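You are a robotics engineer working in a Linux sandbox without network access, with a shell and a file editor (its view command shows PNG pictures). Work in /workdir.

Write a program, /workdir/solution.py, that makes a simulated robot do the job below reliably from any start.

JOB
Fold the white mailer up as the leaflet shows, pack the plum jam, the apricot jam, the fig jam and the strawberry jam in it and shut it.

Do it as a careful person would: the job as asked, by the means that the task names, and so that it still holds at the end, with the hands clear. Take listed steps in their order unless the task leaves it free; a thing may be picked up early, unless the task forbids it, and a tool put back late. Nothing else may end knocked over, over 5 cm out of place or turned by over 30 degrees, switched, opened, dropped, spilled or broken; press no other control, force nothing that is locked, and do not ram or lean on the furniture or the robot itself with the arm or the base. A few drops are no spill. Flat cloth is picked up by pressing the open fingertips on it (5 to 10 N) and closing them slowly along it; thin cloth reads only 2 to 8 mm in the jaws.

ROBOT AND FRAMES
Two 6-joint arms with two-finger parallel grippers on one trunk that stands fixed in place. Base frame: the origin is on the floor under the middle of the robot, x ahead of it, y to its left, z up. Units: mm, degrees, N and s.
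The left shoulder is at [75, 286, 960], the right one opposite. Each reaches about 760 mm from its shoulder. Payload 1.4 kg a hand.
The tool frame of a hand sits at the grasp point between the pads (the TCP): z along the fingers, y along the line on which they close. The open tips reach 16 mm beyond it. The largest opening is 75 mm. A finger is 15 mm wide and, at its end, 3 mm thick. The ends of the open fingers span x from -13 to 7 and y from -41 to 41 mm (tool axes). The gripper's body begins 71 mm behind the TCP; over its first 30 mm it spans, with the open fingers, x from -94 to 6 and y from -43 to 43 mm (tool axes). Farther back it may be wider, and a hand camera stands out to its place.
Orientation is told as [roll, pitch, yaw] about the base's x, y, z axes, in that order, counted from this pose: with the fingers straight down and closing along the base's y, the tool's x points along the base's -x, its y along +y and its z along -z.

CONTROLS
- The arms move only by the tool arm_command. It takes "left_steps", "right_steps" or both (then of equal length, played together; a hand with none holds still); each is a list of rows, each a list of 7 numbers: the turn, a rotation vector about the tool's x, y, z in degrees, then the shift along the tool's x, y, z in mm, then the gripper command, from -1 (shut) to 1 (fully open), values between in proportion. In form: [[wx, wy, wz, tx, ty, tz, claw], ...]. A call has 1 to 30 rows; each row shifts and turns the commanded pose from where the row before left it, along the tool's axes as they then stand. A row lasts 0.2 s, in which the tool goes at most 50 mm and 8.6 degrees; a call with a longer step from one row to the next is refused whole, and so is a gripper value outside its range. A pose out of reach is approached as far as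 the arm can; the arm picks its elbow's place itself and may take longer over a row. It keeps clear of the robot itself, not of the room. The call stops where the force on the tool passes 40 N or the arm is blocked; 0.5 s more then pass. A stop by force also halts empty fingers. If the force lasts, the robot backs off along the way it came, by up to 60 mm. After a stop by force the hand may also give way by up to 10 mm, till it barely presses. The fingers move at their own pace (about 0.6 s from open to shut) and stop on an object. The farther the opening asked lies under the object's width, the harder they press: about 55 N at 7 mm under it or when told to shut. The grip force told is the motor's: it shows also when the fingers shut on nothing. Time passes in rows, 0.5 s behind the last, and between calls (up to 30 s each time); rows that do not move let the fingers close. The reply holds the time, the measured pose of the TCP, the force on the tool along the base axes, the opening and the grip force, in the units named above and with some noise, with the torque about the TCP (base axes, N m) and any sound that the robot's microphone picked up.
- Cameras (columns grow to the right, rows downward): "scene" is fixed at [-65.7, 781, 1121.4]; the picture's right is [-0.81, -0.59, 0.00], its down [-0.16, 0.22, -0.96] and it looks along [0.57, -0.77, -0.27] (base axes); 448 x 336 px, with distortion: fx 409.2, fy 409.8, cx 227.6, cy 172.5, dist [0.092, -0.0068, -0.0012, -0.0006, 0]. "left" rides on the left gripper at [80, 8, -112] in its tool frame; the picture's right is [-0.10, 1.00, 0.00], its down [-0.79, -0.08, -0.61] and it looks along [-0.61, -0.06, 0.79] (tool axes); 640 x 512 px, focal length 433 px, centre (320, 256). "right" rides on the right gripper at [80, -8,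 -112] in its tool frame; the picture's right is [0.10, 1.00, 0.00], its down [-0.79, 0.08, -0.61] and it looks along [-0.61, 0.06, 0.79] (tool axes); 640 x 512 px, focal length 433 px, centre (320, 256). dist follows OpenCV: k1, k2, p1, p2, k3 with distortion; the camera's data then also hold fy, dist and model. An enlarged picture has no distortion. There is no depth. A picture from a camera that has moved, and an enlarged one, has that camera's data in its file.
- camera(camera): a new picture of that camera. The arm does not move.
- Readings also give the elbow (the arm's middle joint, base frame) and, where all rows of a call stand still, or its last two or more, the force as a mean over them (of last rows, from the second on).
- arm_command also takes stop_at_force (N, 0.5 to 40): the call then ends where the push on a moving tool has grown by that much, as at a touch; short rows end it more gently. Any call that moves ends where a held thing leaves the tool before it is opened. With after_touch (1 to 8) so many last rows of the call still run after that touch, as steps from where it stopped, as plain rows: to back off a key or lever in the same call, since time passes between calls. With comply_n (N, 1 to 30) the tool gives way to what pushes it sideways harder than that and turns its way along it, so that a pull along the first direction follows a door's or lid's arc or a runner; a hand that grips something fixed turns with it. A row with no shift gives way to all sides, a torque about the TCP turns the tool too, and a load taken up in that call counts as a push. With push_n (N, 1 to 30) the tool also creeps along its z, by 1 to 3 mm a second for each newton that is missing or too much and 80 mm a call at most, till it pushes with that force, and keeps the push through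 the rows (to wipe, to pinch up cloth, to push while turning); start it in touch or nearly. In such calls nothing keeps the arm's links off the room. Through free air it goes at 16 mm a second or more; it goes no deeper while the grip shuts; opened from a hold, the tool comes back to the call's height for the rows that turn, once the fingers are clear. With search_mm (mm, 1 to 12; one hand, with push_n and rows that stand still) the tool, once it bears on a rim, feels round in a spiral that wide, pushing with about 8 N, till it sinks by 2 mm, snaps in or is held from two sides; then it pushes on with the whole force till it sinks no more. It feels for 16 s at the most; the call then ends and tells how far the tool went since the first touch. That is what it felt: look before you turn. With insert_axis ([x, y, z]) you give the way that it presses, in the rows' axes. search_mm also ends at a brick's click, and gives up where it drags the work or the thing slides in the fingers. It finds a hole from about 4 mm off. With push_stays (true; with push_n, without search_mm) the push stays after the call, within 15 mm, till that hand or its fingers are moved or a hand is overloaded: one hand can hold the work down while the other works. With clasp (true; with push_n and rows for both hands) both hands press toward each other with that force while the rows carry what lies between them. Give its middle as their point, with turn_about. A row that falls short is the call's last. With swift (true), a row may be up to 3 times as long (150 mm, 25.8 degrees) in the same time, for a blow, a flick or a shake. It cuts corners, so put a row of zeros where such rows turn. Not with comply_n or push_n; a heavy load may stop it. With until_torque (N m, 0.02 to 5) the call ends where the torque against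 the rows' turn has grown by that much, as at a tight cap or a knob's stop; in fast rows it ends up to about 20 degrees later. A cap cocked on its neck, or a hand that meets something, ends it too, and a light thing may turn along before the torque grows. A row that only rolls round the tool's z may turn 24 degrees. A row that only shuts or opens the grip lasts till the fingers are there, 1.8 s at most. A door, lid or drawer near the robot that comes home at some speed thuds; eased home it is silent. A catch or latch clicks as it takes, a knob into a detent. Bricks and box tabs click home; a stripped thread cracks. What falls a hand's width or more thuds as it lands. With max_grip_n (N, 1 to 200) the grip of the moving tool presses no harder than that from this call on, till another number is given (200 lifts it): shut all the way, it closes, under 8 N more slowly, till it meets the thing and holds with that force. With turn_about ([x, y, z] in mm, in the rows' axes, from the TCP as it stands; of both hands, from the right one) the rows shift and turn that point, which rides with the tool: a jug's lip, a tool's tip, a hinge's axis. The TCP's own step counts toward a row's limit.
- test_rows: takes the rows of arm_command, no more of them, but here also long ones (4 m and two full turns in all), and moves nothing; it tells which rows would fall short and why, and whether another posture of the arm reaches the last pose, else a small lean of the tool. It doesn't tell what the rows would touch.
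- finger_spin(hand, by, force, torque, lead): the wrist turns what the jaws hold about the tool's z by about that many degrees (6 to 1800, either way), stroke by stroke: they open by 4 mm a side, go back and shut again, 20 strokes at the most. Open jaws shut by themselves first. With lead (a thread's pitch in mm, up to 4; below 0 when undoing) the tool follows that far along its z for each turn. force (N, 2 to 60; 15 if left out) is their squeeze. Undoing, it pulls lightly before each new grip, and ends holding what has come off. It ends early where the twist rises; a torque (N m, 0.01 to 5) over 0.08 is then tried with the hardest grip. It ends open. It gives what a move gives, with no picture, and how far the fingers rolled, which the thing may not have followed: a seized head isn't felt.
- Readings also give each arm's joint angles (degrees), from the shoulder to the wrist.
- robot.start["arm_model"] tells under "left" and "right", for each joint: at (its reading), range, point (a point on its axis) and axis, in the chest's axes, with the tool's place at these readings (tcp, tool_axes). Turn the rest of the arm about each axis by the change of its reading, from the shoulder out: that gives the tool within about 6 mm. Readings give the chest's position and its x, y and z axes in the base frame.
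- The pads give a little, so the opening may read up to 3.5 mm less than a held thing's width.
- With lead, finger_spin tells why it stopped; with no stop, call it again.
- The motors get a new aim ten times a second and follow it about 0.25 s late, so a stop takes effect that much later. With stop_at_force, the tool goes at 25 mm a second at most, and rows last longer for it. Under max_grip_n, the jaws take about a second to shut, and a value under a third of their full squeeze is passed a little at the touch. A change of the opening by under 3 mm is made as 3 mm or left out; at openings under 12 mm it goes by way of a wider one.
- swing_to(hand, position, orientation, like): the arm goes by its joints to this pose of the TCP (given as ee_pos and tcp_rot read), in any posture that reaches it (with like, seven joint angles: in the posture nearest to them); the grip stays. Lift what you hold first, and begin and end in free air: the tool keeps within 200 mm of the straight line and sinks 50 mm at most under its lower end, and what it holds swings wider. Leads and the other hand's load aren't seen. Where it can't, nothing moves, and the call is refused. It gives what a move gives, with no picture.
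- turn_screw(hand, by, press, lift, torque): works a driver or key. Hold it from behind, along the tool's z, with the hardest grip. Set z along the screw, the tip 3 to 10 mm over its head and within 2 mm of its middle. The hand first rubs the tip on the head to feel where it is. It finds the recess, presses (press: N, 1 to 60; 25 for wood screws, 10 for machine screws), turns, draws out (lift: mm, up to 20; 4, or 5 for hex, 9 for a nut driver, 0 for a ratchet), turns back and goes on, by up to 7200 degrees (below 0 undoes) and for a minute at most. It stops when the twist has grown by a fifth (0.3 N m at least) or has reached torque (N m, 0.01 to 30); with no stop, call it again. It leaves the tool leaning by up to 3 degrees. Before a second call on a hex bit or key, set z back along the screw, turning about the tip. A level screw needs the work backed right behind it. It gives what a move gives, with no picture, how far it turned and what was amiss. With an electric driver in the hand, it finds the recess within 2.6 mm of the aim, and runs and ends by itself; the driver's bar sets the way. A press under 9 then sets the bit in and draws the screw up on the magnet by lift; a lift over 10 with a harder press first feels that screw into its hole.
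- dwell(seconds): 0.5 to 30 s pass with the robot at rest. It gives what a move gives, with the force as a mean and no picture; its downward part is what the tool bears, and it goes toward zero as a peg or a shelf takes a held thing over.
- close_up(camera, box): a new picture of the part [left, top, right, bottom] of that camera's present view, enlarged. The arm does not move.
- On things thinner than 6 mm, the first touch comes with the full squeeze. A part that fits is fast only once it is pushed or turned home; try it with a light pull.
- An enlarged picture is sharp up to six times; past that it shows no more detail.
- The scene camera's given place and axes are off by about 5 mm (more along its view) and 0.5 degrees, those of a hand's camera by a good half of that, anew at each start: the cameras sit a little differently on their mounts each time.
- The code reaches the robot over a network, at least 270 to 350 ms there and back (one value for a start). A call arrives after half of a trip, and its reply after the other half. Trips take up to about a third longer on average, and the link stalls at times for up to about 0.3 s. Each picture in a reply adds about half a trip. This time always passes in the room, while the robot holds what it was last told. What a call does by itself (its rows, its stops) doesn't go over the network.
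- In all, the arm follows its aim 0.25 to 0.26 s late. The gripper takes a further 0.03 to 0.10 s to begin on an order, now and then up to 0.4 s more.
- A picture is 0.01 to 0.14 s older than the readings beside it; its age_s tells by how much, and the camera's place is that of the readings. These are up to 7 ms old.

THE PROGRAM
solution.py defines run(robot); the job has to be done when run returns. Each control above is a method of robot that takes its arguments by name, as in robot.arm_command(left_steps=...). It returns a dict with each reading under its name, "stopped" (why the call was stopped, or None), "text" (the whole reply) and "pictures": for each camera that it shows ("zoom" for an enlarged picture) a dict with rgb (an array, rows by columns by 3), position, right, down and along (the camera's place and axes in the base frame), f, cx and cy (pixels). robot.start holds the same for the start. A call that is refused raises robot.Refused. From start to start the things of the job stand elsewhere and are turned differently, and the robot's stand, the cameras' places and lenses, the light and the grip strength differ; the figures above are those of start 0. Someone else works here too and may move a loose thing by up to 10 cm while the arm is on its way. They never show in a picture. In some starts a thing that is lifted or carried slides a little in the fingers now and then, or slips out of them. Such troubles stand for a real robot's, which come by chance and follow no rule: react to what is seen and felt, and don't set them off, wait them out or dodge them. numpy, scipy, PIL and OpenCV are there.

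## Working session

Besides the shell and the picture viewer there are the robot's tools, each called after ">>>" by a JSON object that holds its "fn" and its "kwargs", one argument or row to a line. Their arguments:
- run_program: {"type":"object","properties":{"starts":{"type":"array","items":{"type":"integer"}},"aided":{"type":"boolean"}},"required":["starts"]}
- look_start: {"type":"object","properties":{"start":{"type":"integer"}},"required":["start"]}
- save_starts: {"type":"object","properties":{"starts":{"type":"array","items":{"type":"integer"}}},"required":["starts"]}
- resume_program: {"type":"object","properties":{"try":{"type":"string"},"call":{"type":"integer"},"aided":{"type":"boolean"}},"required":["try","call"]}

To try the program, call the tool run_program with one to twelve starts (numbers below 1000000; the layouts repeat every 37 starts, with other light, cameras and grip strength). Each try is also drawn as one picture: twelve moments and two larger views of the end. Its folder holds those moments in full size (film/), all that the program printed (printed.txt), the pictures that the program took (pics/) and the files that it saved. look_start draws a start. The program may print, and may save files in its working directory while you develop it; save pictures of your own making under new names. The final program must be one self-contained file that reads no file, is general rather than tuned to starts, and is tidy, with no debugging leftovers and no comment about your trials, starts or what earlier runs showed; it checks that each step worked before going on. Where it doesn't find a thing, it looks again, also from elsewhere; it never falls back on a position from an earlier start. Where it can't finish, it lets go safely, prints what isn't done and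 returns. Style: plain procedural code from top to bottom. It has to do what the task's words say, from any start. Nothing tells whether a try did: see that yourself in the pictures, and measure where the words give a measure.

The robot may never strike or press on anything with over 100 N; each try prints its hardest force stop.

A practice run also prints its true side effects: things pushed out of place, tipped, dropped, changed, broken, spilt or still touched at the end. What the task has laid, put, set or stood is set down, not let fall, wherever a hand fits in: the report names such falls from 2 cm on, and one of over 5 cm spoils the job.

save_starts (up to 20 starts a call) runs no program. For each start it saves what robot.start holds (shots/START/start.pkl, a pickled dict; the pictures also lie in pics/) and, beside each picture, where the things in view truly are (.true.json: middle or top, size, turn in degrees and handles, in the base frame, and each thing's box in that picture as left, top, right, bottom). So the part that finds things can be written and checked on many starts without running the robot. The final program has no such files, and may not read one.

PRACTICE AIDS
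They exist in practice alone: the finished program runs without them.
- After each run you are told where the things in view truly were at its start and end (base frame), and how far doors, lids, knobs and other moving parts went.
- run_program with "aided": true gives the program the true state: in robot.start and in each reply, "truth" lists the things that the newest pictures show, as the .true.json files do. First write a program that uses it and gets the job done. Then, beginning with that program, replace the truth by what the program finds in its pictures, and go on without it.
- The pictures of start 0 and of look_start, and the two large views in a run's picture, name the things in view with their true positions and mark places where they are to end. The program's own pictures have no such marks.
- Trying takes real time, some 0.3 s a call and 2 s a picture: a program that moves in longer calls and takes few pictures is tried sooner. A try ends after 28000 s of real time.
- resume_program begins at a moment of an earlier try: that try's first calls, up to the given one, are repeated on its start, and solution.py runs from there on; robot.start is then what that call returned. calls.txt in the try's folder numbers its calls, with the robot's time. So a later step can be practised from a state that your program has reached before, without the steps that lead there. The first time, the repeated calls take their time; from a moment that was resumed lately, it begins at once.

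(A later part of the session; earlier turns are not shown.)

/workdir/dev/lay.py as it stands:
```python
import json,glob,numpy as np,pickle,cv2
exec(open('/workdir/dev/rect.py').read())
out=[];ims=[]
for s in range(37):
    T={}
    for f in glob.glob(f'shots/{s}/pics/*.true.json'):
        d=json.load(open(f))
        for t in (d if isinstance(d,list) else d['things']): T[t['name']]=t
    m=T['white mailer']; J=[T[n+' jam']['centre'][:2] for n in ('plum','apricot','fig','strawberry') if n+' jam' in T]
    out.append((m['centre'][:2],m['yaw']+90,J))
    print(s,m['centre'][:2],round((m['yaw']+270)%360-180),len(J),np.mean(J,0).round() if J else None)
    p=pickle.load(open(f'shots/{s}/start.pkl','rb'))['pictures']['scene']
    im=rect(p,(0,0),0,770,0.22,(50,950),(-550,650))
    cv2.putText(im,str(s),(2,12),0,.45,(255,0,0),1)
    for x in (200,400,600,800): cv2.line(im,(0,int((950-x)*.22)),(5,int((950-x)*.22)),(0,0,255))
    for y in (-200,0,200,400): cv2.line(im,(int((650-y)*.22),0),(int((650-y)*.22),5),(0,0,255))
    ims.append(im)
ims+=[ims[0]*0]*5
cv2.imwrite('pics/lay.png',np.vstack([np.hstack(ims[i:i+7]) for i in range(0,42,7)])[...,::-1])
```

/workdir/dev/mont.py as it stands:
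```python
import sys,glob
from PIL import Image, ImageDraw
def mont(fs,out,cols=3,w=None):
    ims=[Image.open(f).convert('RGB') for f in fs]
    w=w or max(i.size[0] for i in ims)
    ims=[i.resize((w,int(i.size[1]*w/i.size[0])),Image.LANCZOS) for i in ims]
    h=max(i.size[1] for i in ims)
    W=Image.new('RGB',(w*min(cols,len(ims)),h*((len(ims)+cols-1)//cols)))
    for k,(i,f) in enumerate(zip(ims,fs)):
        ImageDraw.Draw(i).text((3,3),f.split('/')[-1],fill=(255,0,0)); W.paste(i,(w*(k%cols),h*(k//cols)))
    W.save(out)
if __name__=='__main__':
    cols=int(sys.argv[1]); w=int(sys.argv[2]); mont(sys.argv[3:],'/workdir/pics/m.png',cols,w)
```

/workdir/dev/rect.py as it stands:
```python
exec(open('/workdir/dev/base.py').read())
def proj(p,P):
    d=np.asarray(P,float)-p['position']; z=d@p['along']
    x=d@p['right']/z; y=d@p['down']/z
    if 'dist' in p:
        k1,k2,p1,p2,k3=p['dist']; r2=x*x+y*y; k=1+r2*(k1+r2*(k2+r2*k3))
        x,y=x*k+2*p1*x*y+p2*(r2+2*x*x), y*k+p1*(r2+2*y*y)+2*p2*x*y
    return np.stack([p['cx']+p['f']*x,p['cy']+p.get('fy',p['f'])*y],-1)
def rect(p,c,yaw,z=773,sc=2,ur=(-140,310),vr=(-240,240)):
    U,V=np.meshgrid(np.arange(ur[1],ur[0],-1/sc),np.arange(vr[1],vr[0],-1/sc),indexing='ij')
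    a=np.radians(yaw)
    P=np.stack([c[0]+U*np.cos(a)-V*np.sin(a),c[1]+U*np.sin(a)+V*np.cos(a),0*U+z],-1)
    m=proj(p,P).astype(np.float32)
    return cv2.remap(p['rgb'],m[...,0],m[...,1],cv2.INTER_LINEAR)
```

View /workdir/runs/030_start35/film.png

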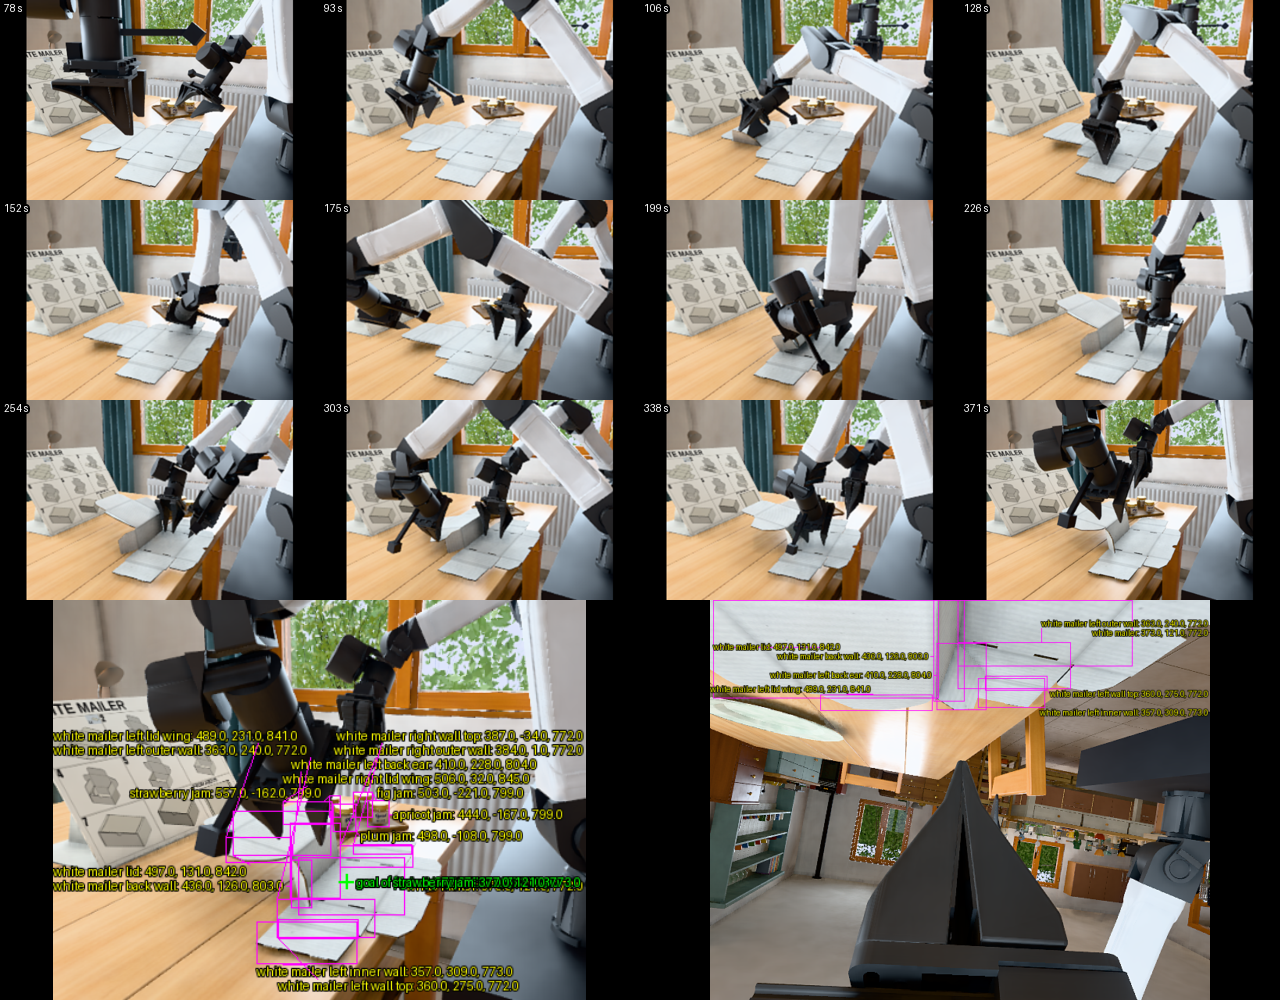

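```bash
cd /workdir; cut -c1-230 runs/030_start35/log.txt; ls runs/002_start1/pics runs/003_start1/pics | head -40; python3 dev/lay.py | head -50
```

```text
44 down l [  0.4 182.8  -1.9] e [ 0.4  1.1 -3.3] F [2.7 1.1 8.3] g 74.8 0 wL=29 B[388. 147.   3.]
45 close l [  0.4 182.4  -1.7] e [ 0.4  0.7 -3.1] F [3.4 0.8 8.5] g 70.3 8 wL=29 B[388. 146.   3.]
46 shut l [  0.1 182.4  -2.1] e [ 0.1  0.7 -3.5] F [ 1.   1.1 10. ] g 70.3 7 wL=29 B[388. 146.   3.]
47 tilt l [  5.8 151.2   4.1] e [  5.8 -13.8 -28.4] F [-1.3  0.2  1.1] g 0.0 31 iL=2 wL=29 B[390. 139.   3.]
   near 48 {'l body-floor': 4}
48 off l [ -1.1 184.4  82.3] e [-1.1  1.  -0.4] F [ 0.7 -0.2 -0.8] g 74.5 0 iL=2 wL=29 B[389. 139.   4.]
50 down l [  -4.  -178.9    2.8] e [-4.   2.8  1.4] F [-3.9  4.6 21.3] g 74.2 0 iL=2? wL=29? B[389. 139.   4.]
51 close l [  -3.4 -181.7    2.9] e [-3.4 -0.   1.5] F [-2.4  2.3 19.6] g 67.8 0 iL=2? wL=29? B[389. 139.   4.]
52 shut l [  -4.4 -185.3   -0.2] e [-4.4 -3.7 -1.6] F [-3.   0.7 22.8] g 49.6 5 iL=2? wL=29? B[389. 139.   4.]
53 tilt l [  -9.6 -161.     4.8] e [ -9.6  12.8 -22.2] F [ 1.7 -2.7  7.7] g 0.0 0 iL=2? wL=29? B[386. 143.   3.]
54 off l [   0.1 -195.2   85.2] e [ 0.1 -1.4  2.5] F [-1.7  2.5 -0.4] g 75.0 0 iL=2? wL=29? B[389. 146.   3.]
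57 hold r [-56.9 -12.2 -10.3] e [ -6.9  -7.2 -13.1] F [ 0.2 -0.8 25.9] g 70.0 0 iL=2? wL=29 B[389. 147.   3.]
59 grip l [183.2 100.4  18.3] e [ 1.2  1.6 -0.4] F [-1.5  0.1 -1.5] g 2.2 50 iL=2? wL=38 B[389. 147.   3.]
60 (60, 48, -5, 0) l [117.7  99.1 110.7] e [ 2.2  2.6 -4.3] F [ 5.7 -0.3 -2.2] g 2.2 49 back=54 iL=2? wL=46 lid=-6 B[389. 148.   3.]
61 (120, 50, -7, -9) l [ 50.1  97.3 117.1] e [-0.3  0.8  1.3] F [ 0.6  6.9 10.6] g 2.2 50 back=110 iL=2? wL=45 lid=-55 B[389. 148.   3.]
62 (165, 50, -1, -18) l [22.5 97.5 84.1] e [1.5 1.  6.5] F [-3.8 10.1 24. ] g 2.2 50 back=149 beL=-33 iL=2 wL=44 lid=-99 B[389. 148.   3.]
63 held l [22.5 97.5 84.1] e [1.5 1.  6.5] F [-3.8 10.1 24. ] g 2.2 50 back=159 beL=-71 iL=2 wL=45 lid=-111 B[389. 148.   3.]
65 off l [101.  132.5 138.5] e [ 0.8  1.2 -2.2] F [ 0.6 -0.  -2.2] g 40.0 0 back=82 beR=-36 beL=-39 iL=2? wL=30 lid=-59? B[389. 148.   3.]
== checkpoint back call 67
69 down l [-89.3  35.3  -0.9] e [-3.6  0.3 -2.3] F [-0.5 -0.7 11.1] g 74.8 0 back=82 beR=-36? beL=-39? iL=2 wL=30? lid=-59? B[387. 142.   3.]
70 close l [-88.4  35.5  -1. ] e [-2.7  0.5 -2.4] F [-0.4 -2.2 11. ] g 68.3 8 back=81 beR=-36? beL=-39? iL=2 wL=30? lid=-59? B[387. 142.   3.]
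71 shut l [-88.7  35.6  -1.5] e [-3.   0.6 -2.9] F [-2.7 -0.8 15.8] g 68.3 7 back=81 beR=-36? beL=-39? iL=2 wL=30? lid=-59? B[387. 142.   3.]
72 tilt l [-70.1  33.   10.3] e [  8.9  -2.  -13.9] F [-4.2  2.   5. ] g 31.4 0 back=81 beR=-36? beL=-39 iL=2 wL=30? lid=-59? B[388. 141.   3.]
73 off l [-90.6  35.4  82.7] e [-2.1  0.4  0. ] F [ 1.4 -0.7 -0.3] g 75.0 0 back=81 beR=-36 beL=-39? iL=2? wL=30? lid=-59? B[394. 141.   2.]
76 hold r [ 15.8 -60.7  -8.5] e [-10.2  -5.7 -11.3] F [-0.  -2.9 24.5] g 26.0 0 back=81 beR=-36 beL=-39? iL=2? wL=30? lid=-61 wR=8 B[394. 141.   2.]
77 under l [-121.6   44.6    0.5] e [-8.   2.6 -3.3] F [-4.4 -0.3 -0.3] g 0.0 38 back=81 beR=-36 beL=-39? iL=2? wL=30? lid=-61 wR=8 B[394. 141.   2.]
78 45 l [-78.3  37.4  46. ] e [16.9 -4.6 11.6] F [ 0.4 -0.3 -0.8] g 0.0 37 back=81 beR=-36 beL=-39? iL=2? wL=30? lid=-61? wR=8 B[394. 142.   2.]
79 120 l [-28.1  43.3  51.3] e [7.3 1.3 4.9] F [-1.2 -0.1  0.5] g 0.0 37 back=81 beR=-36 beL=-39? iL=2? wL=30? lid=-61? wR=8 B[394. 142.   2.]
80 160 l [-22.4  49.9  14.7] e [-10.8   7.9  -7. ] F [-0.8 -1.   1.7] g 0.0 37 back=81 beR=-36 beL=-36 iL=2? wL=30? lid=-61? wR=8? B[394. 142.   2.]
82 off back=81 beR=-36 beL=-36? iL=2? wL=30? lid=-61? wR=8 B[394. 142.   2.]
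== checkpoint front call 83
86 hold r [ -8.2 -30.7  -6.5] e [-8.2 -5.7 -9.3] F [-2.8 -4.6 26.1] g 49.8 0 back=81 beR=-36 beL=-36? iL=2 wL=30? lid=-61? wR=8? B[394. 142.   2.]
   near 87 {'l cam-table': -6}
   !! 87 stops so far: 1, the hardest at 43 N
   !! 87 stopped in row 8 (left hand): the force on the tool passed its limit at 43 N (the readings are from after the stop); the commanded pose is now the measured one
87 behind l [-99.6 150.6   2.1] e [-0.  0. -0.] F [1.7 1.3 5. ] g 0.0 37 back=81 beR=-36 beL=-36? iL=2 wL=30? lid=-61? wR=8? B[394. 142.   2.]
   !! 88 stops so far: 2, the hardest at 43 N
   !! 88 stopped in row 3 (left hand): the force on the tool passed its limit at 40 N (the readings are from after the stop); the commanded pose is now the measured one
88 75.2 l [-99.1 145.5   2.2] e [ 0. -0.  0.] F [-0.2 -1.   1.1] g 0.0 0 back=81 beR=-36 beL=-36? iL=2 wL=30? lid=-61? wR=8? B[394. 142.   2.]
   !! 89 stops so far: 2, the hardest at 43 N
89 150 l [-97.3  54.4  28.7] e [-4.  -1.5  0.9] F [-0.7  0.7  0.9] g 0.0 0 back=81 beR=-36 beL=-36? iL=2? wL=30? lid=-61 wR=8? B[394. 142.   2.]
   !! 90 stops so far: 2, the hardest at 43 N
90 off back=81 beR=-36 beL=-36? iL=2? wL=30? lid=-61 wR=8 B[394. 142.   2.]
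   !! 91 stops so far: 2, the hardest at 43 N
   !! 92 stops so far: 2, the hardest at 43 N
92 behind l [106.2 109.1  29.5] e [ 3.3  2.3 -0.8] F [1.9 0.6 0.4] g 0.0 0 back=80 beR=-36 beL=-30 iL=2? wL=-23 lid=-94 wR=8? B[381. 129.   0.]
   !! 93 stops so far: 2, the hardest at 43 N
93 68.8 l [ 28.3 107.3  39.3] e [-3.   1.3 -2.9] F [ 2.3  1.8 -0.5] g 0.0 0 back=79 beR=-32 beL=23 iL=3 wL=-4 lid=-70 wR=8? B[373. 122.   5.]
   !! 94 stops so far: 2, the hardest at 43 N
94 150 l [46.  70.7 38.1] e [ 8.2 14.8 -3.1] F [-2.1  9.2  5.4] g 0.0 0 back=79 beR=-34 beL=84 iL=3 wL=-4 lid=-70 wR=8? B[375. 121.   4.]
   !! 95 stops so far: 2, the hardest at 43 N
95 off back=80 beR=-32 beL=44 iL=3? wL=-4 lid=-69 wR=8? B[373. 121.   5.]
   !! 96 stops so far: 2, the hardest at 43 N
   !! 98 stops so far: 2, the hardest at 43 N
   !! 99 stops so far: 2, the hardest at 43 N
   !! 100 stops so far: 2, the hardest at 43 N
100 hold l [-8.3 27.2  0.8] e [-8.3  2.2 -2. ] F [-1.8  4.8 25.9] g 49.3 0 back=80 beR=-32? beL=44 iL=3? wL=-4? lid=-69? wR=8? B[373. 121.   5.]
   near 101 {'r cam-table': -6}
   !! 101 stops so far: 2, the hardest at 43 N
101 behind r [-61.5 -87.9   3.7] e [32.2 38.3 21.2] F [ 0.2 -0.2  3. ] g 0.0 38 back=80 beR=-32? beL=44 iL=3? wL=-4? lid=-69? wR=8? B[373. 121.   5.]
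   !! 102 stops so far: 2, the hardest at 43 N
102 75.0 r [-73.1 -74.5  56.2] e [20.  27.8 19.8] F [ 0.1 -0.5 -1.1] g 0.0 38 back=80 beR=-32? beL=44 iL=3? wL=-4? lid=-69? wR=8? B[373. 121.   5.]
   !! 103 stops so far: 2, the hardest at 43 N
103 150 r [-77.3 -32.2  51.8] e [15.8 23.7 24. ] F [-1.9 -0.7 -0.6] g 0.0 38 back=80 beR=-32? beL=44 iL=3? wL=-4? lid=-69 wR=8? B[373. 121.   5.]
   !! 104 stops so far: 2, the hardest at 43 N
104 off back=80 beR=-32? beL=44 iL=3 wL=-4 lid=-69 wR=8? B[373. 121.   5.]
   !! 105 stops so far: 2, the hardest at 43 N
   !! 106 stops so far: 2, the hardest at 43 N
106 behind r [118.6 -79.3  62.4] e [17.  30.6 32.6] F [3.7 1.  0.4] g 0.0 38 back=79 beR=-32 beL=44 iL=3? wL=-4? lid=-82 wR=5 B[373. 121.   5.]
   !! 107 stops so far: 2, the hardest at 43 N
107 73.4 r [ 45.4 -75.9  71.5] e [14.9 27.5 28.5] F [ 2.8  1.  -0.8] g 0.0 38 back=79 beR=-32 beL=44 iL=3? wL=-4? lid=-82? wR=6 B[373. 121.   5.]
   !! 108 stops so far: 2, the hardest at 43 N
108 150 r [ 65.2 -25.7  88.1] e [26.7 30.1 46.6] F [-2.2 -2.4  0.1] g 0.0 39 back=79 beR=-32 beL=44 iL=3? wL=-4? lid=-70 wR=6 B[373. 121.   5.]
   !! 109 stops so far: 2, the hardest at 43 N
109 off back=79 beR=-32 beL=44 iL=3? wL=-4 lid=-70 wR=6 B[373. 121.   5.]
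   !! 110 stops so far: 2, the hardest at 43 N
== checkpoint ears call 111
runs/002_start1/pics:
000_left.json
000_left.png
000_right.json
000_right.png
000_scene.json
000_scene.png

runs/003_start1/pics:
000_left.json
000_left.png
000_right.json
000_right.png
000_scene.json
000_scene.png
001_zoom.json
001_zoom.png
002_zoom.json
002_zoom.png
003_zoom.json
003_zoom.png
004_zoom.json
004_zoom.png
005_zoom.json
005_zoom.png
006_zoom.json
006_zoom.png
007_zoom.json
007_zoom.png
008_zoom.json
008_zoom.png
0 [382.0, 237.0] -41 4 [ 479. -278.]
1 [315.0, 119.0] 0 4 [ 421. -349.]
2 [453.0, 226.0] -4 4 [ 567. -178.]
3 [463.0, 234.0] -26 4 [ 498. -186.]
4 [437.0, 175.0] 8 4 [ 587. -198.]
5 [453.0, 264.0] 2 4 [ 418. -112.]
6 [449.0, 162.0] 23 4 [ 466. -228.]
7 [376.0, 319.0] -21 4 [470. -74.]
8 [478.0, 158.0] -1 4 [ 487. -274.]
9 [473.0, 316.0] 16 4 [554. -76.]
10 [404.0, 279.0] 8 4 [ 471. -174.]
11 [433.0, 265.0] 22 4 [522. -84.]
12 [330.0, 122.0] -12 4 [ 447. -310.]
13 [476.0, 174.0] -28 4 [ 542. -196.]
14 [347.0, 128.0] -25 4 [ 443. -282.]
15 [438.0, 281.0] 3 4 [ 435. -200.]
16 [446.0, 113.0] 12 4 [ 531. -211.]
17 [425.0, 202.0] 8 4 [ 469. -156.]
18 [278.0, 58.0] 7 4 [ 451. -285.]
19 [395.0, 258.0] 71 4 [ 461. -160.]
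20 [441.0, 260.0] -4 4 [ 619. -153.]
21 [525.0, 167.0] 141 4 [ 455. -156.]
22 [437.0, 205.0] 7 4 [ 517. -187.]
23 [383.0, 187.0] 14 4 [ 507. -242.]
24 [333.0, 169.0] -3 4 [ 430. -256.]
25 [380.0, 279.0] -13 4 [ 412. -175.]
26 [390.0, 75.0] 76 4 [ 470. -298.]
27 [434.0, 295.0] -16 4 [458. -61.]
28 [426.0, 229.0] 0 4 [ 507. -190.]
29 [410.0, 224.0] -20 4 [ 531. -158.]
30 [482.0, 270.0] 12 4 [ 534. -143.]
31 [425.0, 185.0] -10 4 [ 556. -104.]
32 [462.0, 110.0] 18 4 [ 597. -226.]
33 [457.0, 271.0] 9 4 [ 478. -204.]
34 [392.0, 271.0] 24 4 [544. -98.]
35 [388.0, 149.0] 4 4 [ 500. -164.]
36 [433.0, 240.0] -15 4 [ 526. -234.]
```

```bash
cd /workdir; python3 dev/mont.py 3 500 runs/003_start1/pics/00[1-8]_zoom.png
```

```text
(no output)
```

View /workdir/pics/m.png

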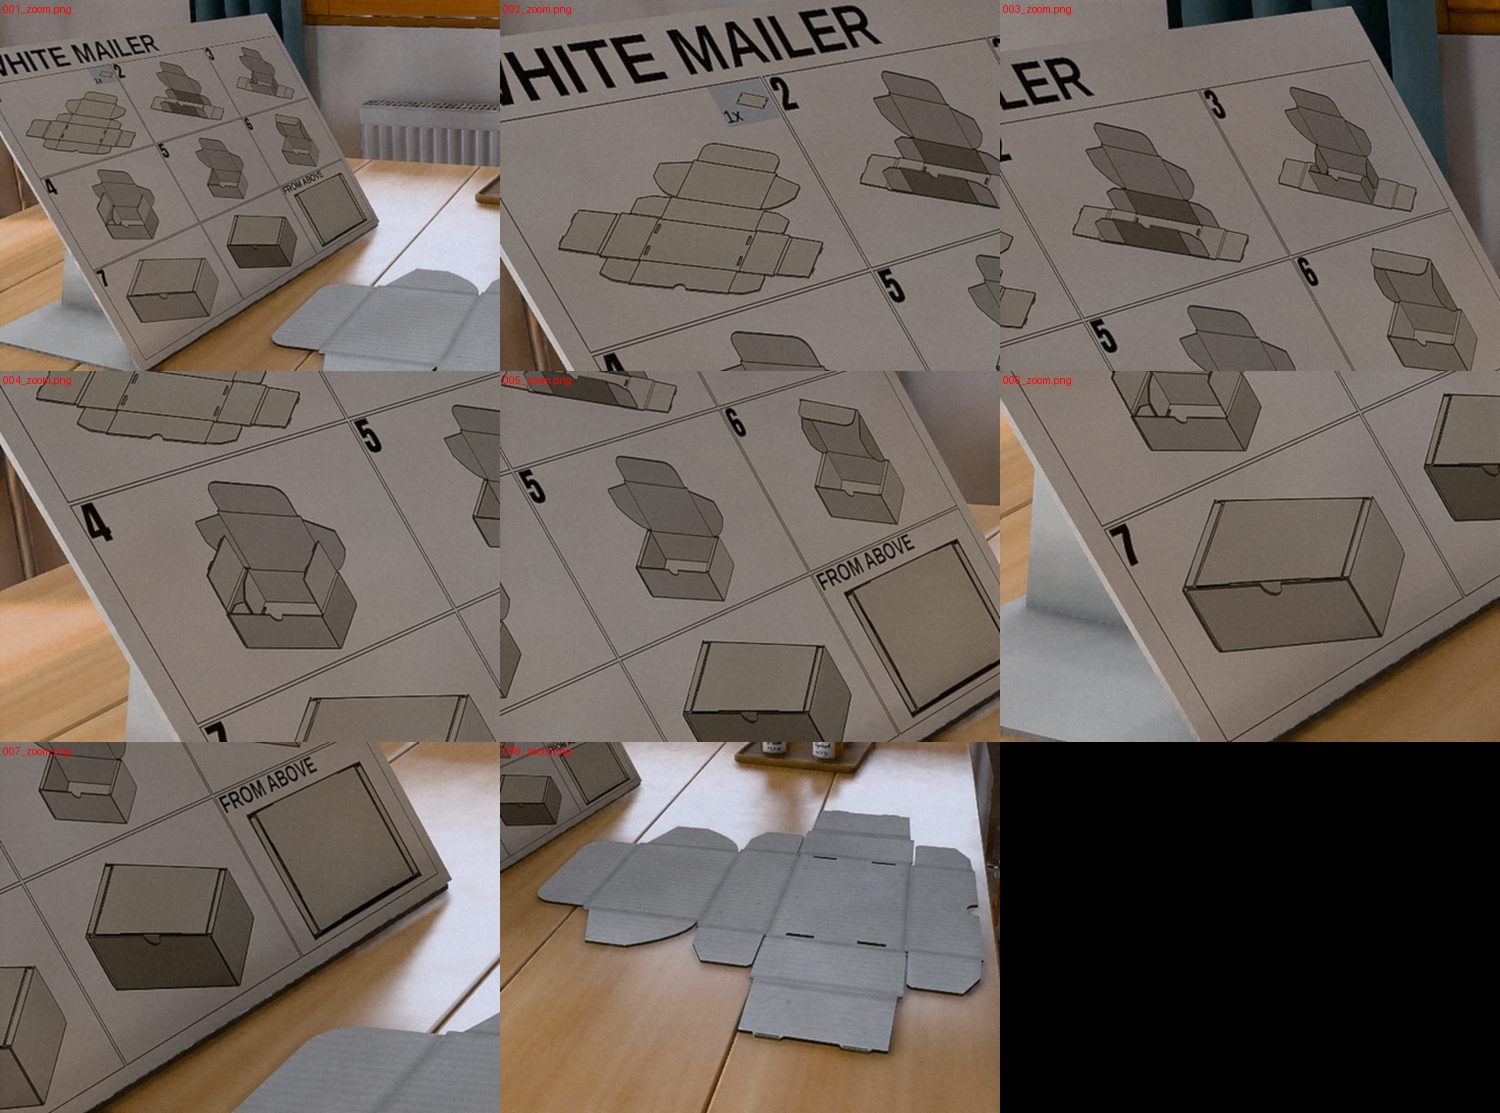

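```bash
cd /workdir; tail -n 30 dev/e[1-6].py | cut -c1-260; for r in 016 017 018 019 020 021 022; do echo == $r; cut -c1-170 runs/${r}_start35/log.txt | head -14; done
```

```text
==> dev/e1.py <==
def run(robot):
    init(robot)
    r = go(left=[([300, 119, 1000], rpy([0, 0, 0]), -1)], tag='a')
    print(r['text']); print(r.keys()); print(r['pictures'].keys())
    pic('left', 'a1')
    for k in range(3): go(left=[(None, None)], tag='still')
    r = go(left=[([380, 119, 1080], rpy([0, -10, 0]), 1)], tag='b')
    pic('left', 'a2')
    r = go(left=[([400, 119, 1000], rpy([0, 20, 0]), 1)], tag='c')
    pic('left', 'a3')
    r = go(left=[([400, 119, 900], rpy([0, 30, 0]), 1)], tag='d')
    pic('left', 'a4')
    r = go(left=[([330, 119, 900], rpy([0, 0, 0]), 1)], tag='e')
    pic('left', 'a5')
    pic('scene', 's1', [200, 40, 380, 180])
    print(robot.test_rows(left_steps=[[0,0,0,-500,0,0,1]])['text'])

==> dev/e2.py <==
def goto(h,p,R,g=None):
    m=margin(h,p,R); print('margin',m)
    assert m>2
    return go(**{h:[(p,R)+(() if g is None else (g,))]})
def campose(h,c,look,down):
    # tool pose that puts the camera at c looking along look
    s=SIDE[h]
    al=unit([-0.61,-0.06*s,0.79]); dn=np.array([-0.79,-0.08*s,-0.61]); 
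    R=frame(look,down)@frame(al,dn).T
    return np.array(c,float)-R@[80,8*s,-112],R
def run(robot):
    init(robot)
    for i,(c,l) in enumerate([([330,119,1060],[0.15,0,-1]),([270,30,990],[0.2,0,-1]),([270,210,990],[0.2,0,-1]),([400,30,1000],[0.4,0,-1]),([400,210,1000],[0.4,0,-1]),([460,119,1000],[0.5,0,-1]),([230,119,1000],[0.1,0,-1])]):
        p,R=campose('left',c,l,[1,0,0])
        print(p,ik('left',p,R))
        if margin('left',p,R)<2: continue
        goto('left',p,R,1); go(left=[(None,None)])
        pic('left',f'a{i}')
    goto('left',[330,119,900],rpy([0,0,0]),-1)
    for i,(yaw) in enumerate([0,60,-30,-60]):
        if margin('left',[330,119,900],rpy([0,0,yaw]))<2: continue
        goto('left',[330,119,900],rpy([0,0,yaw]),-1)
        pic('scene',f's{i}',[230,70,380,182])

==> dev/e3.py <==
def run(robot):
    init(robot); resume('008_start1',2)
    RR=rpy([12,0,0])
    tip=RR@[0,-37.5,16]
    mv('right',([315,-125,830]-tip,RR,1),([315,-115,780]-tip,RR))
    pic('right','r0')
    mv('right',([315,-115,769]-tip,RR),step=4)
    mv('right',([315,-98,769]-tip,RR),step=4)
    for y,z in [(-96,769.5),(-95,771),(-94,773),(-93,776),(-92,779),(-91,782),(-90,786),(-88,790)]: mv('right',([315,y,z]-tip,RR),step=5)
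    pic('right','r2')
    mv('right',([315,-80,790]-tip,RR),step=5)
    pic('right','r3')

==> dev/e4.py <==
def run(robot):
    init(robot); setbox()
    RH=tilt(70,35,70)
    mv('left',([300,250,900],rpy([0,-12,-60]),1))
    mv('right',tp([30,-55,80],RH),tp([30,-55,12],RH))
    mv('right',tp([30,-55,-5],RH),step=4)
    R=tilt(0,12,-90)
    y=35
    mv('left',tp([-135,y,60],R,1,-1),tp([-135,y,10],R,1,-1))
    pic('left')
    mv('left',tp([-135,y,-2],R,1,-1),tp([-110,y,-2],R,1,-1),step=4)
    def P(a,r,b=0): a=np.radians(a); return tp([-57.5-r*np.cos(a)-1.5*np.sin(a)-b,y,1.5+r*np.sin(a)-1.5*np.cos(a)],R,1,-1)
    for a in (10,20,30,45): mv('left',P(a,52),step=4)
    def rel(a):
        mv('left',P(a,52,45),step=8); pic('left'); mv('left',*[(None,None)]*15)
    rel(45)
    for a in (45,60,75,90): mv('left',P(a,52),step=4)
    rel(90)
    R=tilt(0,25,-90)
    mv('left',P(90,54,45))
    for a in (90,105,120): mv('left',P(a,52),step=4)
    rel(105)
    for a in (120,135): mv('left',P(a,52),step=4)
    rel(105)
    note(robot.dwell(seconds=20)); brief('left')

==> dev/e5.py <==
def test(h,p,R,g):
    rows=rows_for(h,[(np.array([p[0]+100,p[1],950.]),R,g),(np.array([p[0]+100,p[1],p[2]]),R,g),(np.array(p,float),R,g)])
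    return G.r.test_rows(**{h+'_steps':rows})['text']
def run(robot):
    init(robot)
    mv('right',([250,-480,980],rpy([0,0,0])))
    for y in (0,150):
      for yaw,pitch,g in ((-90,0,1),(-90,0,-1),(0,0,1),(-90,-12,1),(-90,-30,-1),(0,-30,-1)):
        R=rv([0,pitch,0])@rpy([0,0,yaw])
        say(y,yaw,pitch,g,test('left',[140,y,790],R,g))

==> dev/e6.py <==
def run(robot):
    init(robot); setbox()
    rng=np.random.default_rng(1)
    for h in ('left','right'):
        o='right' if h=='left' else 'left'; s=SIDE[h]
        mv(o,([260,-480*s,980],rpy([0,0,0]),1))
        k=0
        while k<26:
            p=W([rng.uniform(-90,120),rng.uniform(-150,150),rng.uniform(40,140)])
            R=tilt(rng.uniform(-180,180),rng.uniform(0,40),rng.uniform(-110,110)+(-30 if s>0 else 40))
            if p[0]<290 or p[0]>520 or (s<0 and p[1]>200) or p[1]<40 or (p-250*R[:,2])[0]<230: continue
            p0,Q0=G.cmd[h]; d=logr(Q0.T@R)
            if min(margin(h,p0+(p-p0)*t,Q0@rv(d*t)) for t in np.linspace(0.1,1,10))<5: continue
            cam=p+R@[80,8*s,-112]; al=R@[-.61,0,.79]
            if al[2]>-0.6 or cam[0]<220: continue
            hit=G.A.T@(cam+al*(772-cam[2])/al[2]-G.c)
            if not(-100<hit[0]<200 and abs(hit[1])<140): continue
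            mv(h,(p,R,1 if k%2 else -1)); mv(h,(None,None)); pic(h,f'c_{h}_{k}'); k+=1
        mv(h,(G.cmd[h][0]+[0,0,50],None))
        mv(h,([330,200*s,950],rpy([0,0,0])))
== 016
36 hold r [  25.  -116.    -6.2] e [-5.  -6.  -8.2] F [-3.3 -2.9 19.9] g 0.0  B[388. 149.   4.]
39 fit l 0.83 hand in box moved [ 1.1 -1.3  0.5] box [387.6 156.2   4.6] true [388. 149.   4.]
41 down l [-110.6   61.4    2.8] e [-4.8  1.4 -1.5] F [0.2 0.8 1.7] g 40.0  B[388. 149.   4.]
42 in l [-95.8  58.5   4.9] e [ 0.9 -1.5  0.6] F [-2.8  0.9 -0.1] g 40.3  B[391. 150.   4.]
43 a5 l [-89.2  56.1  10.8] e [ 7.  -3.9  1.4] F [-0.3 -0.2 -0.7] g 40.0  B[391. 150.   3.]
44 a10 l [-87.8  55.3  15.4] e [ 7.8 -4.7  0.9] F [-0.3 -0.4 -1.4] g 40.0  B[391. 150.   3.]
45 a20 l [-85.3  55.1  26.2] e [ 7.9 -4.9  1.6] F [ 0.1 -0.8 -1.8] g 40.0  B[391. 150.   3.]
46 a30 l [-81.3  56.   35.1] e [ 7.8 -4.   1.1] F [ 0.  -0.9 -1.3] g 40.0  B[391. 150.   3.]
47 a45 l [-72.9  58.1  47.7] e [ 7.1 -1.9  1.2] F [-0.3 -0.3 -0.4] g 40.0  B[391. 150.   3.]
== checkpoint a45 call 48
49 a90 l [-38.1  59.8  66.2] e [ 0.6 -0.2  1.5] F [-1.9  1.3 -0.3] g 40.0  B[391. 150.   3.]
51 a90 l [-39.1  61.1  57.6] e [-0.5  1.1  1.9] F [ 0.3 -1.   0.9] g 40.0  B[391. 150.   3.]
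52 back75 l [-50.5  59.9  58.1] e [ 2.3 -0.1 -0.4] F [ 1.5 -0.7 -0.1] g 40.0  B[391. 150.   3.]
53 back60 l [-66.6  61.4  52.6] e [-0.7  1.4 -0. ] F [ 1.8 -0.9  0.2] g 40.0  B[391. 150.   3.]
== 017
   margin right [478.1 183.  793.9] (array([41.1, 86.4, 13.8, 44.6, 65.4, 29.5]), np.float64(-4.021194129623609))
== 018
36 hold r [67.5 26.8 -6.9] e [-4.5 -3.2 -8.9] F [ 1.2 -1.9 16.9] g 0.0  B[388. 149.   4.]
38 fit l 0.74 hand in box moved [ 0.3 -1.   0. ] box [387.6 156.3   4.4] true [388. 149.   4.]
39 down l [-105.7   29.8    2.6] e [-2.2 -0.2  0.7] F [-0.9 -0.5  0.6] g 40.0  B[388. 149.   4.]
== checkpoint down call 39
40 in l [-97.9  27.7   2.8] e [ 0.6 -2.3  0.9] F [-5.8  0.6  1. ] g 40.6 r [65.1 27.4 -7.1] e [-6.9 -2.6 -9.1] F [ 5.4 -3.4 17.4] g 0.0  B[388. 149.   4.]
41 a2 l [-97.6  27.4   4.6] e [ 0.4 -2.6 -0.4] F [-4.9 -0.3 -1.8] g 40.6  B[388. 149.   4.] tilt1 z772.0
42 a5 l [-97.6  27.4   7.5] e [ 0.3 -2.6 -0.7] F [-4.3  0.8 -1.6] g 40.6  B[388. 149.   4.] tilt1 z773.0
43 a10 l [-97.5  27.5  12.9] e [-0.1 -2.5 -0.6] F [-4.9  1.1 -1.6] g 40.6 back=3 B[388. 149.   4.] tilt3 z774.0
44 a20 l [-96.1  28.   23.8] e [-1.3 -2.   0. ] F [-6.2 -0.8 -2.3] g 40.6 front=2 back=6 B[389. 149.   4.] tilt6 z777.0
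45 a30 l [-94.5  28.2  32.1] e [-4.  -1.8 -1.5] F [-6.1 -1.6 -1.5] g 40.6 front=4 back=8 B[389. 149.   4.] tilt8 z780.0
46 a45 l [-66.   24.1  48.2] e [15.1 -5.9  1.8] F [-0.  -0.5 -0.6] g 40.0  B[388. 149.   4.]
== checkpoint a45 call 47
48 a90 l [-37.8  29.1  66. ] e [ 0.6 -0.9  0.8] F [-1.9  1.5 -0.2] g 40.0  B[388. 149.   4.]
50 a90 l [-38.8  30.4  56.4] e [-0.4  0.4  2.2] F [-0.4  0.1  0.6] g 40.0  B[388. 149.   4.]
== 019
36 hold r [30.2  1.9 -5.9] e [-4.8 -3.1 -7.9] F [ 2.  -1.8 16.6] g 0.0  B[388. 149.   4.]
38 fit l 0.75 hand in box moved [ 0.6 -1.   0.1] box [387.6 156.2   4.5] true [388. 149.   4.]
39 down l [-106.1   30.     2.8] e [-2.6  0.   0.9] F [-0.8 -0.6  0.6] g 40.0  B[388. 149.   4.]
== checkpoint down call 39
40 in l [-97.6  27.5   2.6] e [ 0.9 -2.5  0.7] F [-6.7  1.2  1.7] g 40.6 r [27.6  1.8 -6.2] e [-7.4 -3.2 -8.2] F [ 5.6 -3.3 17.6] g 0.0  B[388. 149.   4.]
41 a2 l [-97.4  27.2   4.4] e [ 0.6 -2.8 -0.6] F [-4.   0.5 -1.4] g 40.6  B[388. 149.   4.]
42 a5 l [-97.1  27.4   6.8] e [ 0.8 -2.6 -1.4] F [-4.7 -0.3 -2. ] g 40.6 front=3 B[388. 149.   4.]
43 a10 l [-79.4  21.6  17. ] e [17.9 -8.4  3.5] F [-0.4 -0.2 -0.9] g 40.0  B[388. 149.   4.]
44 a20 l [-75.1  20.8  27.4] e [19.7 -9.2  3.6] F [-0.5 -0.4 -2. ] g 40.0  B[388. 149.   4.]
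45 a30 l [-71.8  22.5  36.9] e [18.7 -7.5  3.4] F [ 0.1 -0.9 -1.3] g 40.0  B[388. 149.   4.]
46 a45 l [-65.3  25.6  48.7] e [15.8 -4.4  2.3] F [-0.  -0.5 -0.6] g 40.0  B[388. 149.   4.]
== checkpoint a45 call 47
48 a90 l [-38.1  29.1  65.5] e [ 0.3 -0.9  0.2] F [-2.   1.5 -0.3] g 40.0  B[388. 149.   4.]
50 a90 l [-39.1  30.5  57. ] e [-0.7  0.5  2.7] F [-0.3  0.3  0.6] g 40.0  B[388. 149.   4.]
== 020
36 hold r [ -4.5 -59.3  -6.2] e [-4.5 -4.3 -8.2] F [-0.2 -1.7 14.7] g 0.0  B[388. 149.   4.]
38 fit l 0.75 hand in box moved [ 1.9 -4.7  0.7] box [387.4 156.8   4.6] true [388. 149.   4.]
39 down l [  0.8 195.6   5.3] e [0.8 0.7 0.9] F [-1.3 -0.3  0.6] g 50.1  B[388. 149.   4.]
== checkpoint down call 39
40 in l [ -1.7 188.3   4.2] e [-1.7 -1.6 -0.2] F [0.7 5.1 1.7] g 50.4 r [ -5.2 -60.2  -4.3] e [-5.2 -5.2 -6.3] F [-0.2 -7.7 18. ] g 0.0  B[388. 149.   4.]
41 a2 l [ -1.8 188.4   8.1] e [-1.8 -1.2 -1.6] F [ 0.7  4.9 -0.9] g 50.4  B[388. 149.   4.]
42 a4 l [ -1.6 188.3  11.3] e [-1.6 -1.  -2.9] F [ 0.   3.8 -1.1] g 50.4 oL=2 B[388. 149.   4.]
43 a7 l [ -2.  187.9  19.3] e [-2.  -0.9 -1.4] F [-0.6  2.8 -1.2] g 50.4 oL=4 tL=3 iL=2 B[388. 149.   4.]
44 a10 l [ -1.6 186.5  25.6] e [-1.6 -1.4 -1.7] F [ 0.   3.1 -1. ] g 50.4 oL=5 tL=4 iL=4 B[388. 149.   4.]
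45 a15 l [ -1.4 178.2  37.5] e [-1.4 -7.4 -0.6] F [ 0.7 -0.4 -1.5] g 50.1  B[388. 149.   4.]
46 a20 l [ -1.7 175.1  47.9] e [-1.7 -7.3 -0.8] F [ 0.3  0.6 -1.1] g 50.1  B[388. 149.   4.]
48 a30 l [ -1.2 168.5  67.9] e [-1.2 -4.8 -0.9] F [ 0.1  0.2 -1.1] g 50.1  B[388. 149.   4.]
49 a45 l [  0.4 149.6  93.6] e [ 0.4 -3.9 -1.6] F [ 0.8  0.7 -1.2] g 50.1  B[388. 149.   4.]
== checkpoint a45 call 50
== 021
40 below l [-110.    32.6   -4.1] e [-3.   2.6  2.6] F [-8.5 -2.3 19.9] g 39.5  B[388. 149.   4.]
41 in l [-96.1  30.1  -3.8] e [0.9 0.1 2.8] F [-13.2   0.4   6.6] g 40.3 r [26.2  1.2 -8.4] e [ -8.8  -3.8 -10.4] F [ 5.5 -2.4 18.1] g 0.0  B[388. 149.   4.]
42 a3 l [-95.8  29.8  -2.5] e [ 1.2 -0.2  0.8] F [-8.2 -1.8  1.2] g 40.6  B[388. 149.   4.]
43 a6 l [-95.8  29.3  -0.5] e [ 1.  -0.7 -0.4] F [-7.1  0.6 -2.8] g 40.6 front=2 B[388. 149.   4.]
44 a10 l [-95.3  29.6   4.3] e [ 1.  -0.4  0.1] F [-7.7  0.5 -2.4] g 40.6 front=7 B[388. 149.   4.]
45 a15 l [-94.6  29.7   9.8] e [ 0.6 -0.3  0.2] F [-8.   1.  -3.2] g 40.6 front=12 B[388. 149.   4.]
46 a20 l [-93.6  29.6  14.5] e [ 0.1 -0.4 -0.4] F [-6.2  0.6 -3.9] g 40.6 front=16 B[388. 149.   4.]
47 a30 l [-90.8  30.4  23.4] e [-1.5  0.4 -1.4] F [-5.1  0.1 -4.1] g 40.6 front=25 B[388. 149.   4.]
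48 a45 l [-82.7  30.4  36.4] e [-3.   0.4 -1.6] F [-5.6  1.7 -2.4] g 40.6 front=40 B[388. 149.   4.]
== checkpoint a45 call 49
50 a45 l [-85.3  31.1  35.8] e [-5.6  1.1 -2.2] F [-0.9 -1.4 -1.8] g 40.3 front=38 B[388. 149.   4.]
51 back35 l [-91.5  31.6  30.5] e [-2.1  1.6 -1. ] F [ 1.4 -0.9  0.2] g 40.0 front=18 B[388. 149.   4.]
52 back25 l [-97.3  31.9  22.2] e [-2.3  1.9  0.8] F [-0.3  0.9  1.2] g 40.0 front=15 B[388. 149.   4.]
53 5s front=15 B[388. 149.   4.]
== 022
55 hold r [ 29.7 -67.6  -7.9] e [-10.3  -7.6  -9.9] F [ 3.2 -2.9 19. ] g 0.0 front=14 B[388. 149.   4.]
58 a60 l [-56.7  26.6  52.1] e [10.3 -3.4  3.9] F [ 0.9 -0.3 -0.5] g 40.0 front=14 B[388. 149.   4.]
60 back l [-97.3  32.3  23.2] e [-0.6  2.3  1. ] F [-0.2  0.4  0.2] g 40.0 front=14 B[388. 149.   4.]
64 a90 l [-23.5  27.1  62.2] e [12.4 -2.9  4.9] F [-2.   1.9 -0.4] g 40.0 front=14 B[388. 149.   4.]
66 back l [-96.1  30.6  26.8] e [-2.   0.6 -0.8] F [-0.5  1.2  0.1] g 40.0 front=14 B[388. 149.   4.]
67 20s front=14 B[388. 150.   4.]
72 a105 l [-10.5  28.9  65.5] e [ 8.3 -1.1  5.5] F [-0.9  0.8  1. ] g 40.0 front=14 B[387. 150.   4.]
74 back l [-84.9  31.3  41.1] e [-1.3  1.3 -0.8] F [ 0.9 -1.4  0.5] g 40.0 front=14 B[387. 150.   4.]
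79 a120 l [ 1.3 30.8 64. ] e [5.  0.8 4.4] F [-1.5  1.2  0.9] g 40.0 front=14 B[387. 150.   4.]
81 back l [-71.5  30.7  53.8] e [-2.3  0.7 -1.6] F [ 1.5 -1.5 -0.6] g 40.0 front=14 B[387. 150.   4.]
82 20s front=14 B[387. 151.   4.]
== checkpoint b call 82
```

```bash
cd /workdir; cat dev/lay.py; python3 - <<'E'
import json,glob
names=set()
for f in glob.glob('shots/*/pics/*.true.json'):
    d=json.load(open(f))
    for t in (d if isinstance(d,list) else d.get('things')): names.add(t['name'])
print(sorted(n for n in names if not n.startswith('white mailer ')))
E
```

```text
import json,glob,numpy as np,pickle,cv2
exec(open('/workdir/dev/rect.py').read())
out=[];ims=[]
for s in range(37):
    T={}
    for f in glob.glob(f'shots/{s}/pics/*.true.json'):
        d=json.load(open(f))
        for t in (d if isinstance(d,list) else d['things']): T[t['name']]=t
    m=T['white mailer']; J=[T[n+' jam']['centre'][:2] for n in ('plum','apricot','fig','strawberry') if n+' jam' in T]
    out.append((m['centre'][:2],m['yaw']+90,J))
    print(s,m['centre'][:2],round((m['yaw']+270)%360-180),len(J),np.mean(J,0).round() if J else None)
    p=pickle.load(open(f'shots/{s}/start.pkl','rb'))['pictures']['scene']
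    im=rect(p,(0,0),0,770,0.22,(50,950),(-550,650))
    cv2.putText(im,str(s),(2,12),0,.45,(255,0,0),1)
    for x in (200,400,600,800): cv2.line(im,(0,int((950-x)*.22)),(5,int((950-x)*.22)),(0,0,255))
    for y in (-200,0,200,400): cv2.line(im,(int((650-y)*.22),0),(int((650-y)*.22),5),(0,0,255))
    ims.append(im)
ims+=[ims[0]*0]*5
cv2.imwrite('pics/lay.png',np.vstack([np.hstack(ims[i:i+7]) for i in range(0,42,7)])[...,::-1])
['apricot jam', 'fig jam', 'jam tray', 'plum jam', 'strawberry jam', 'white mailer']
```

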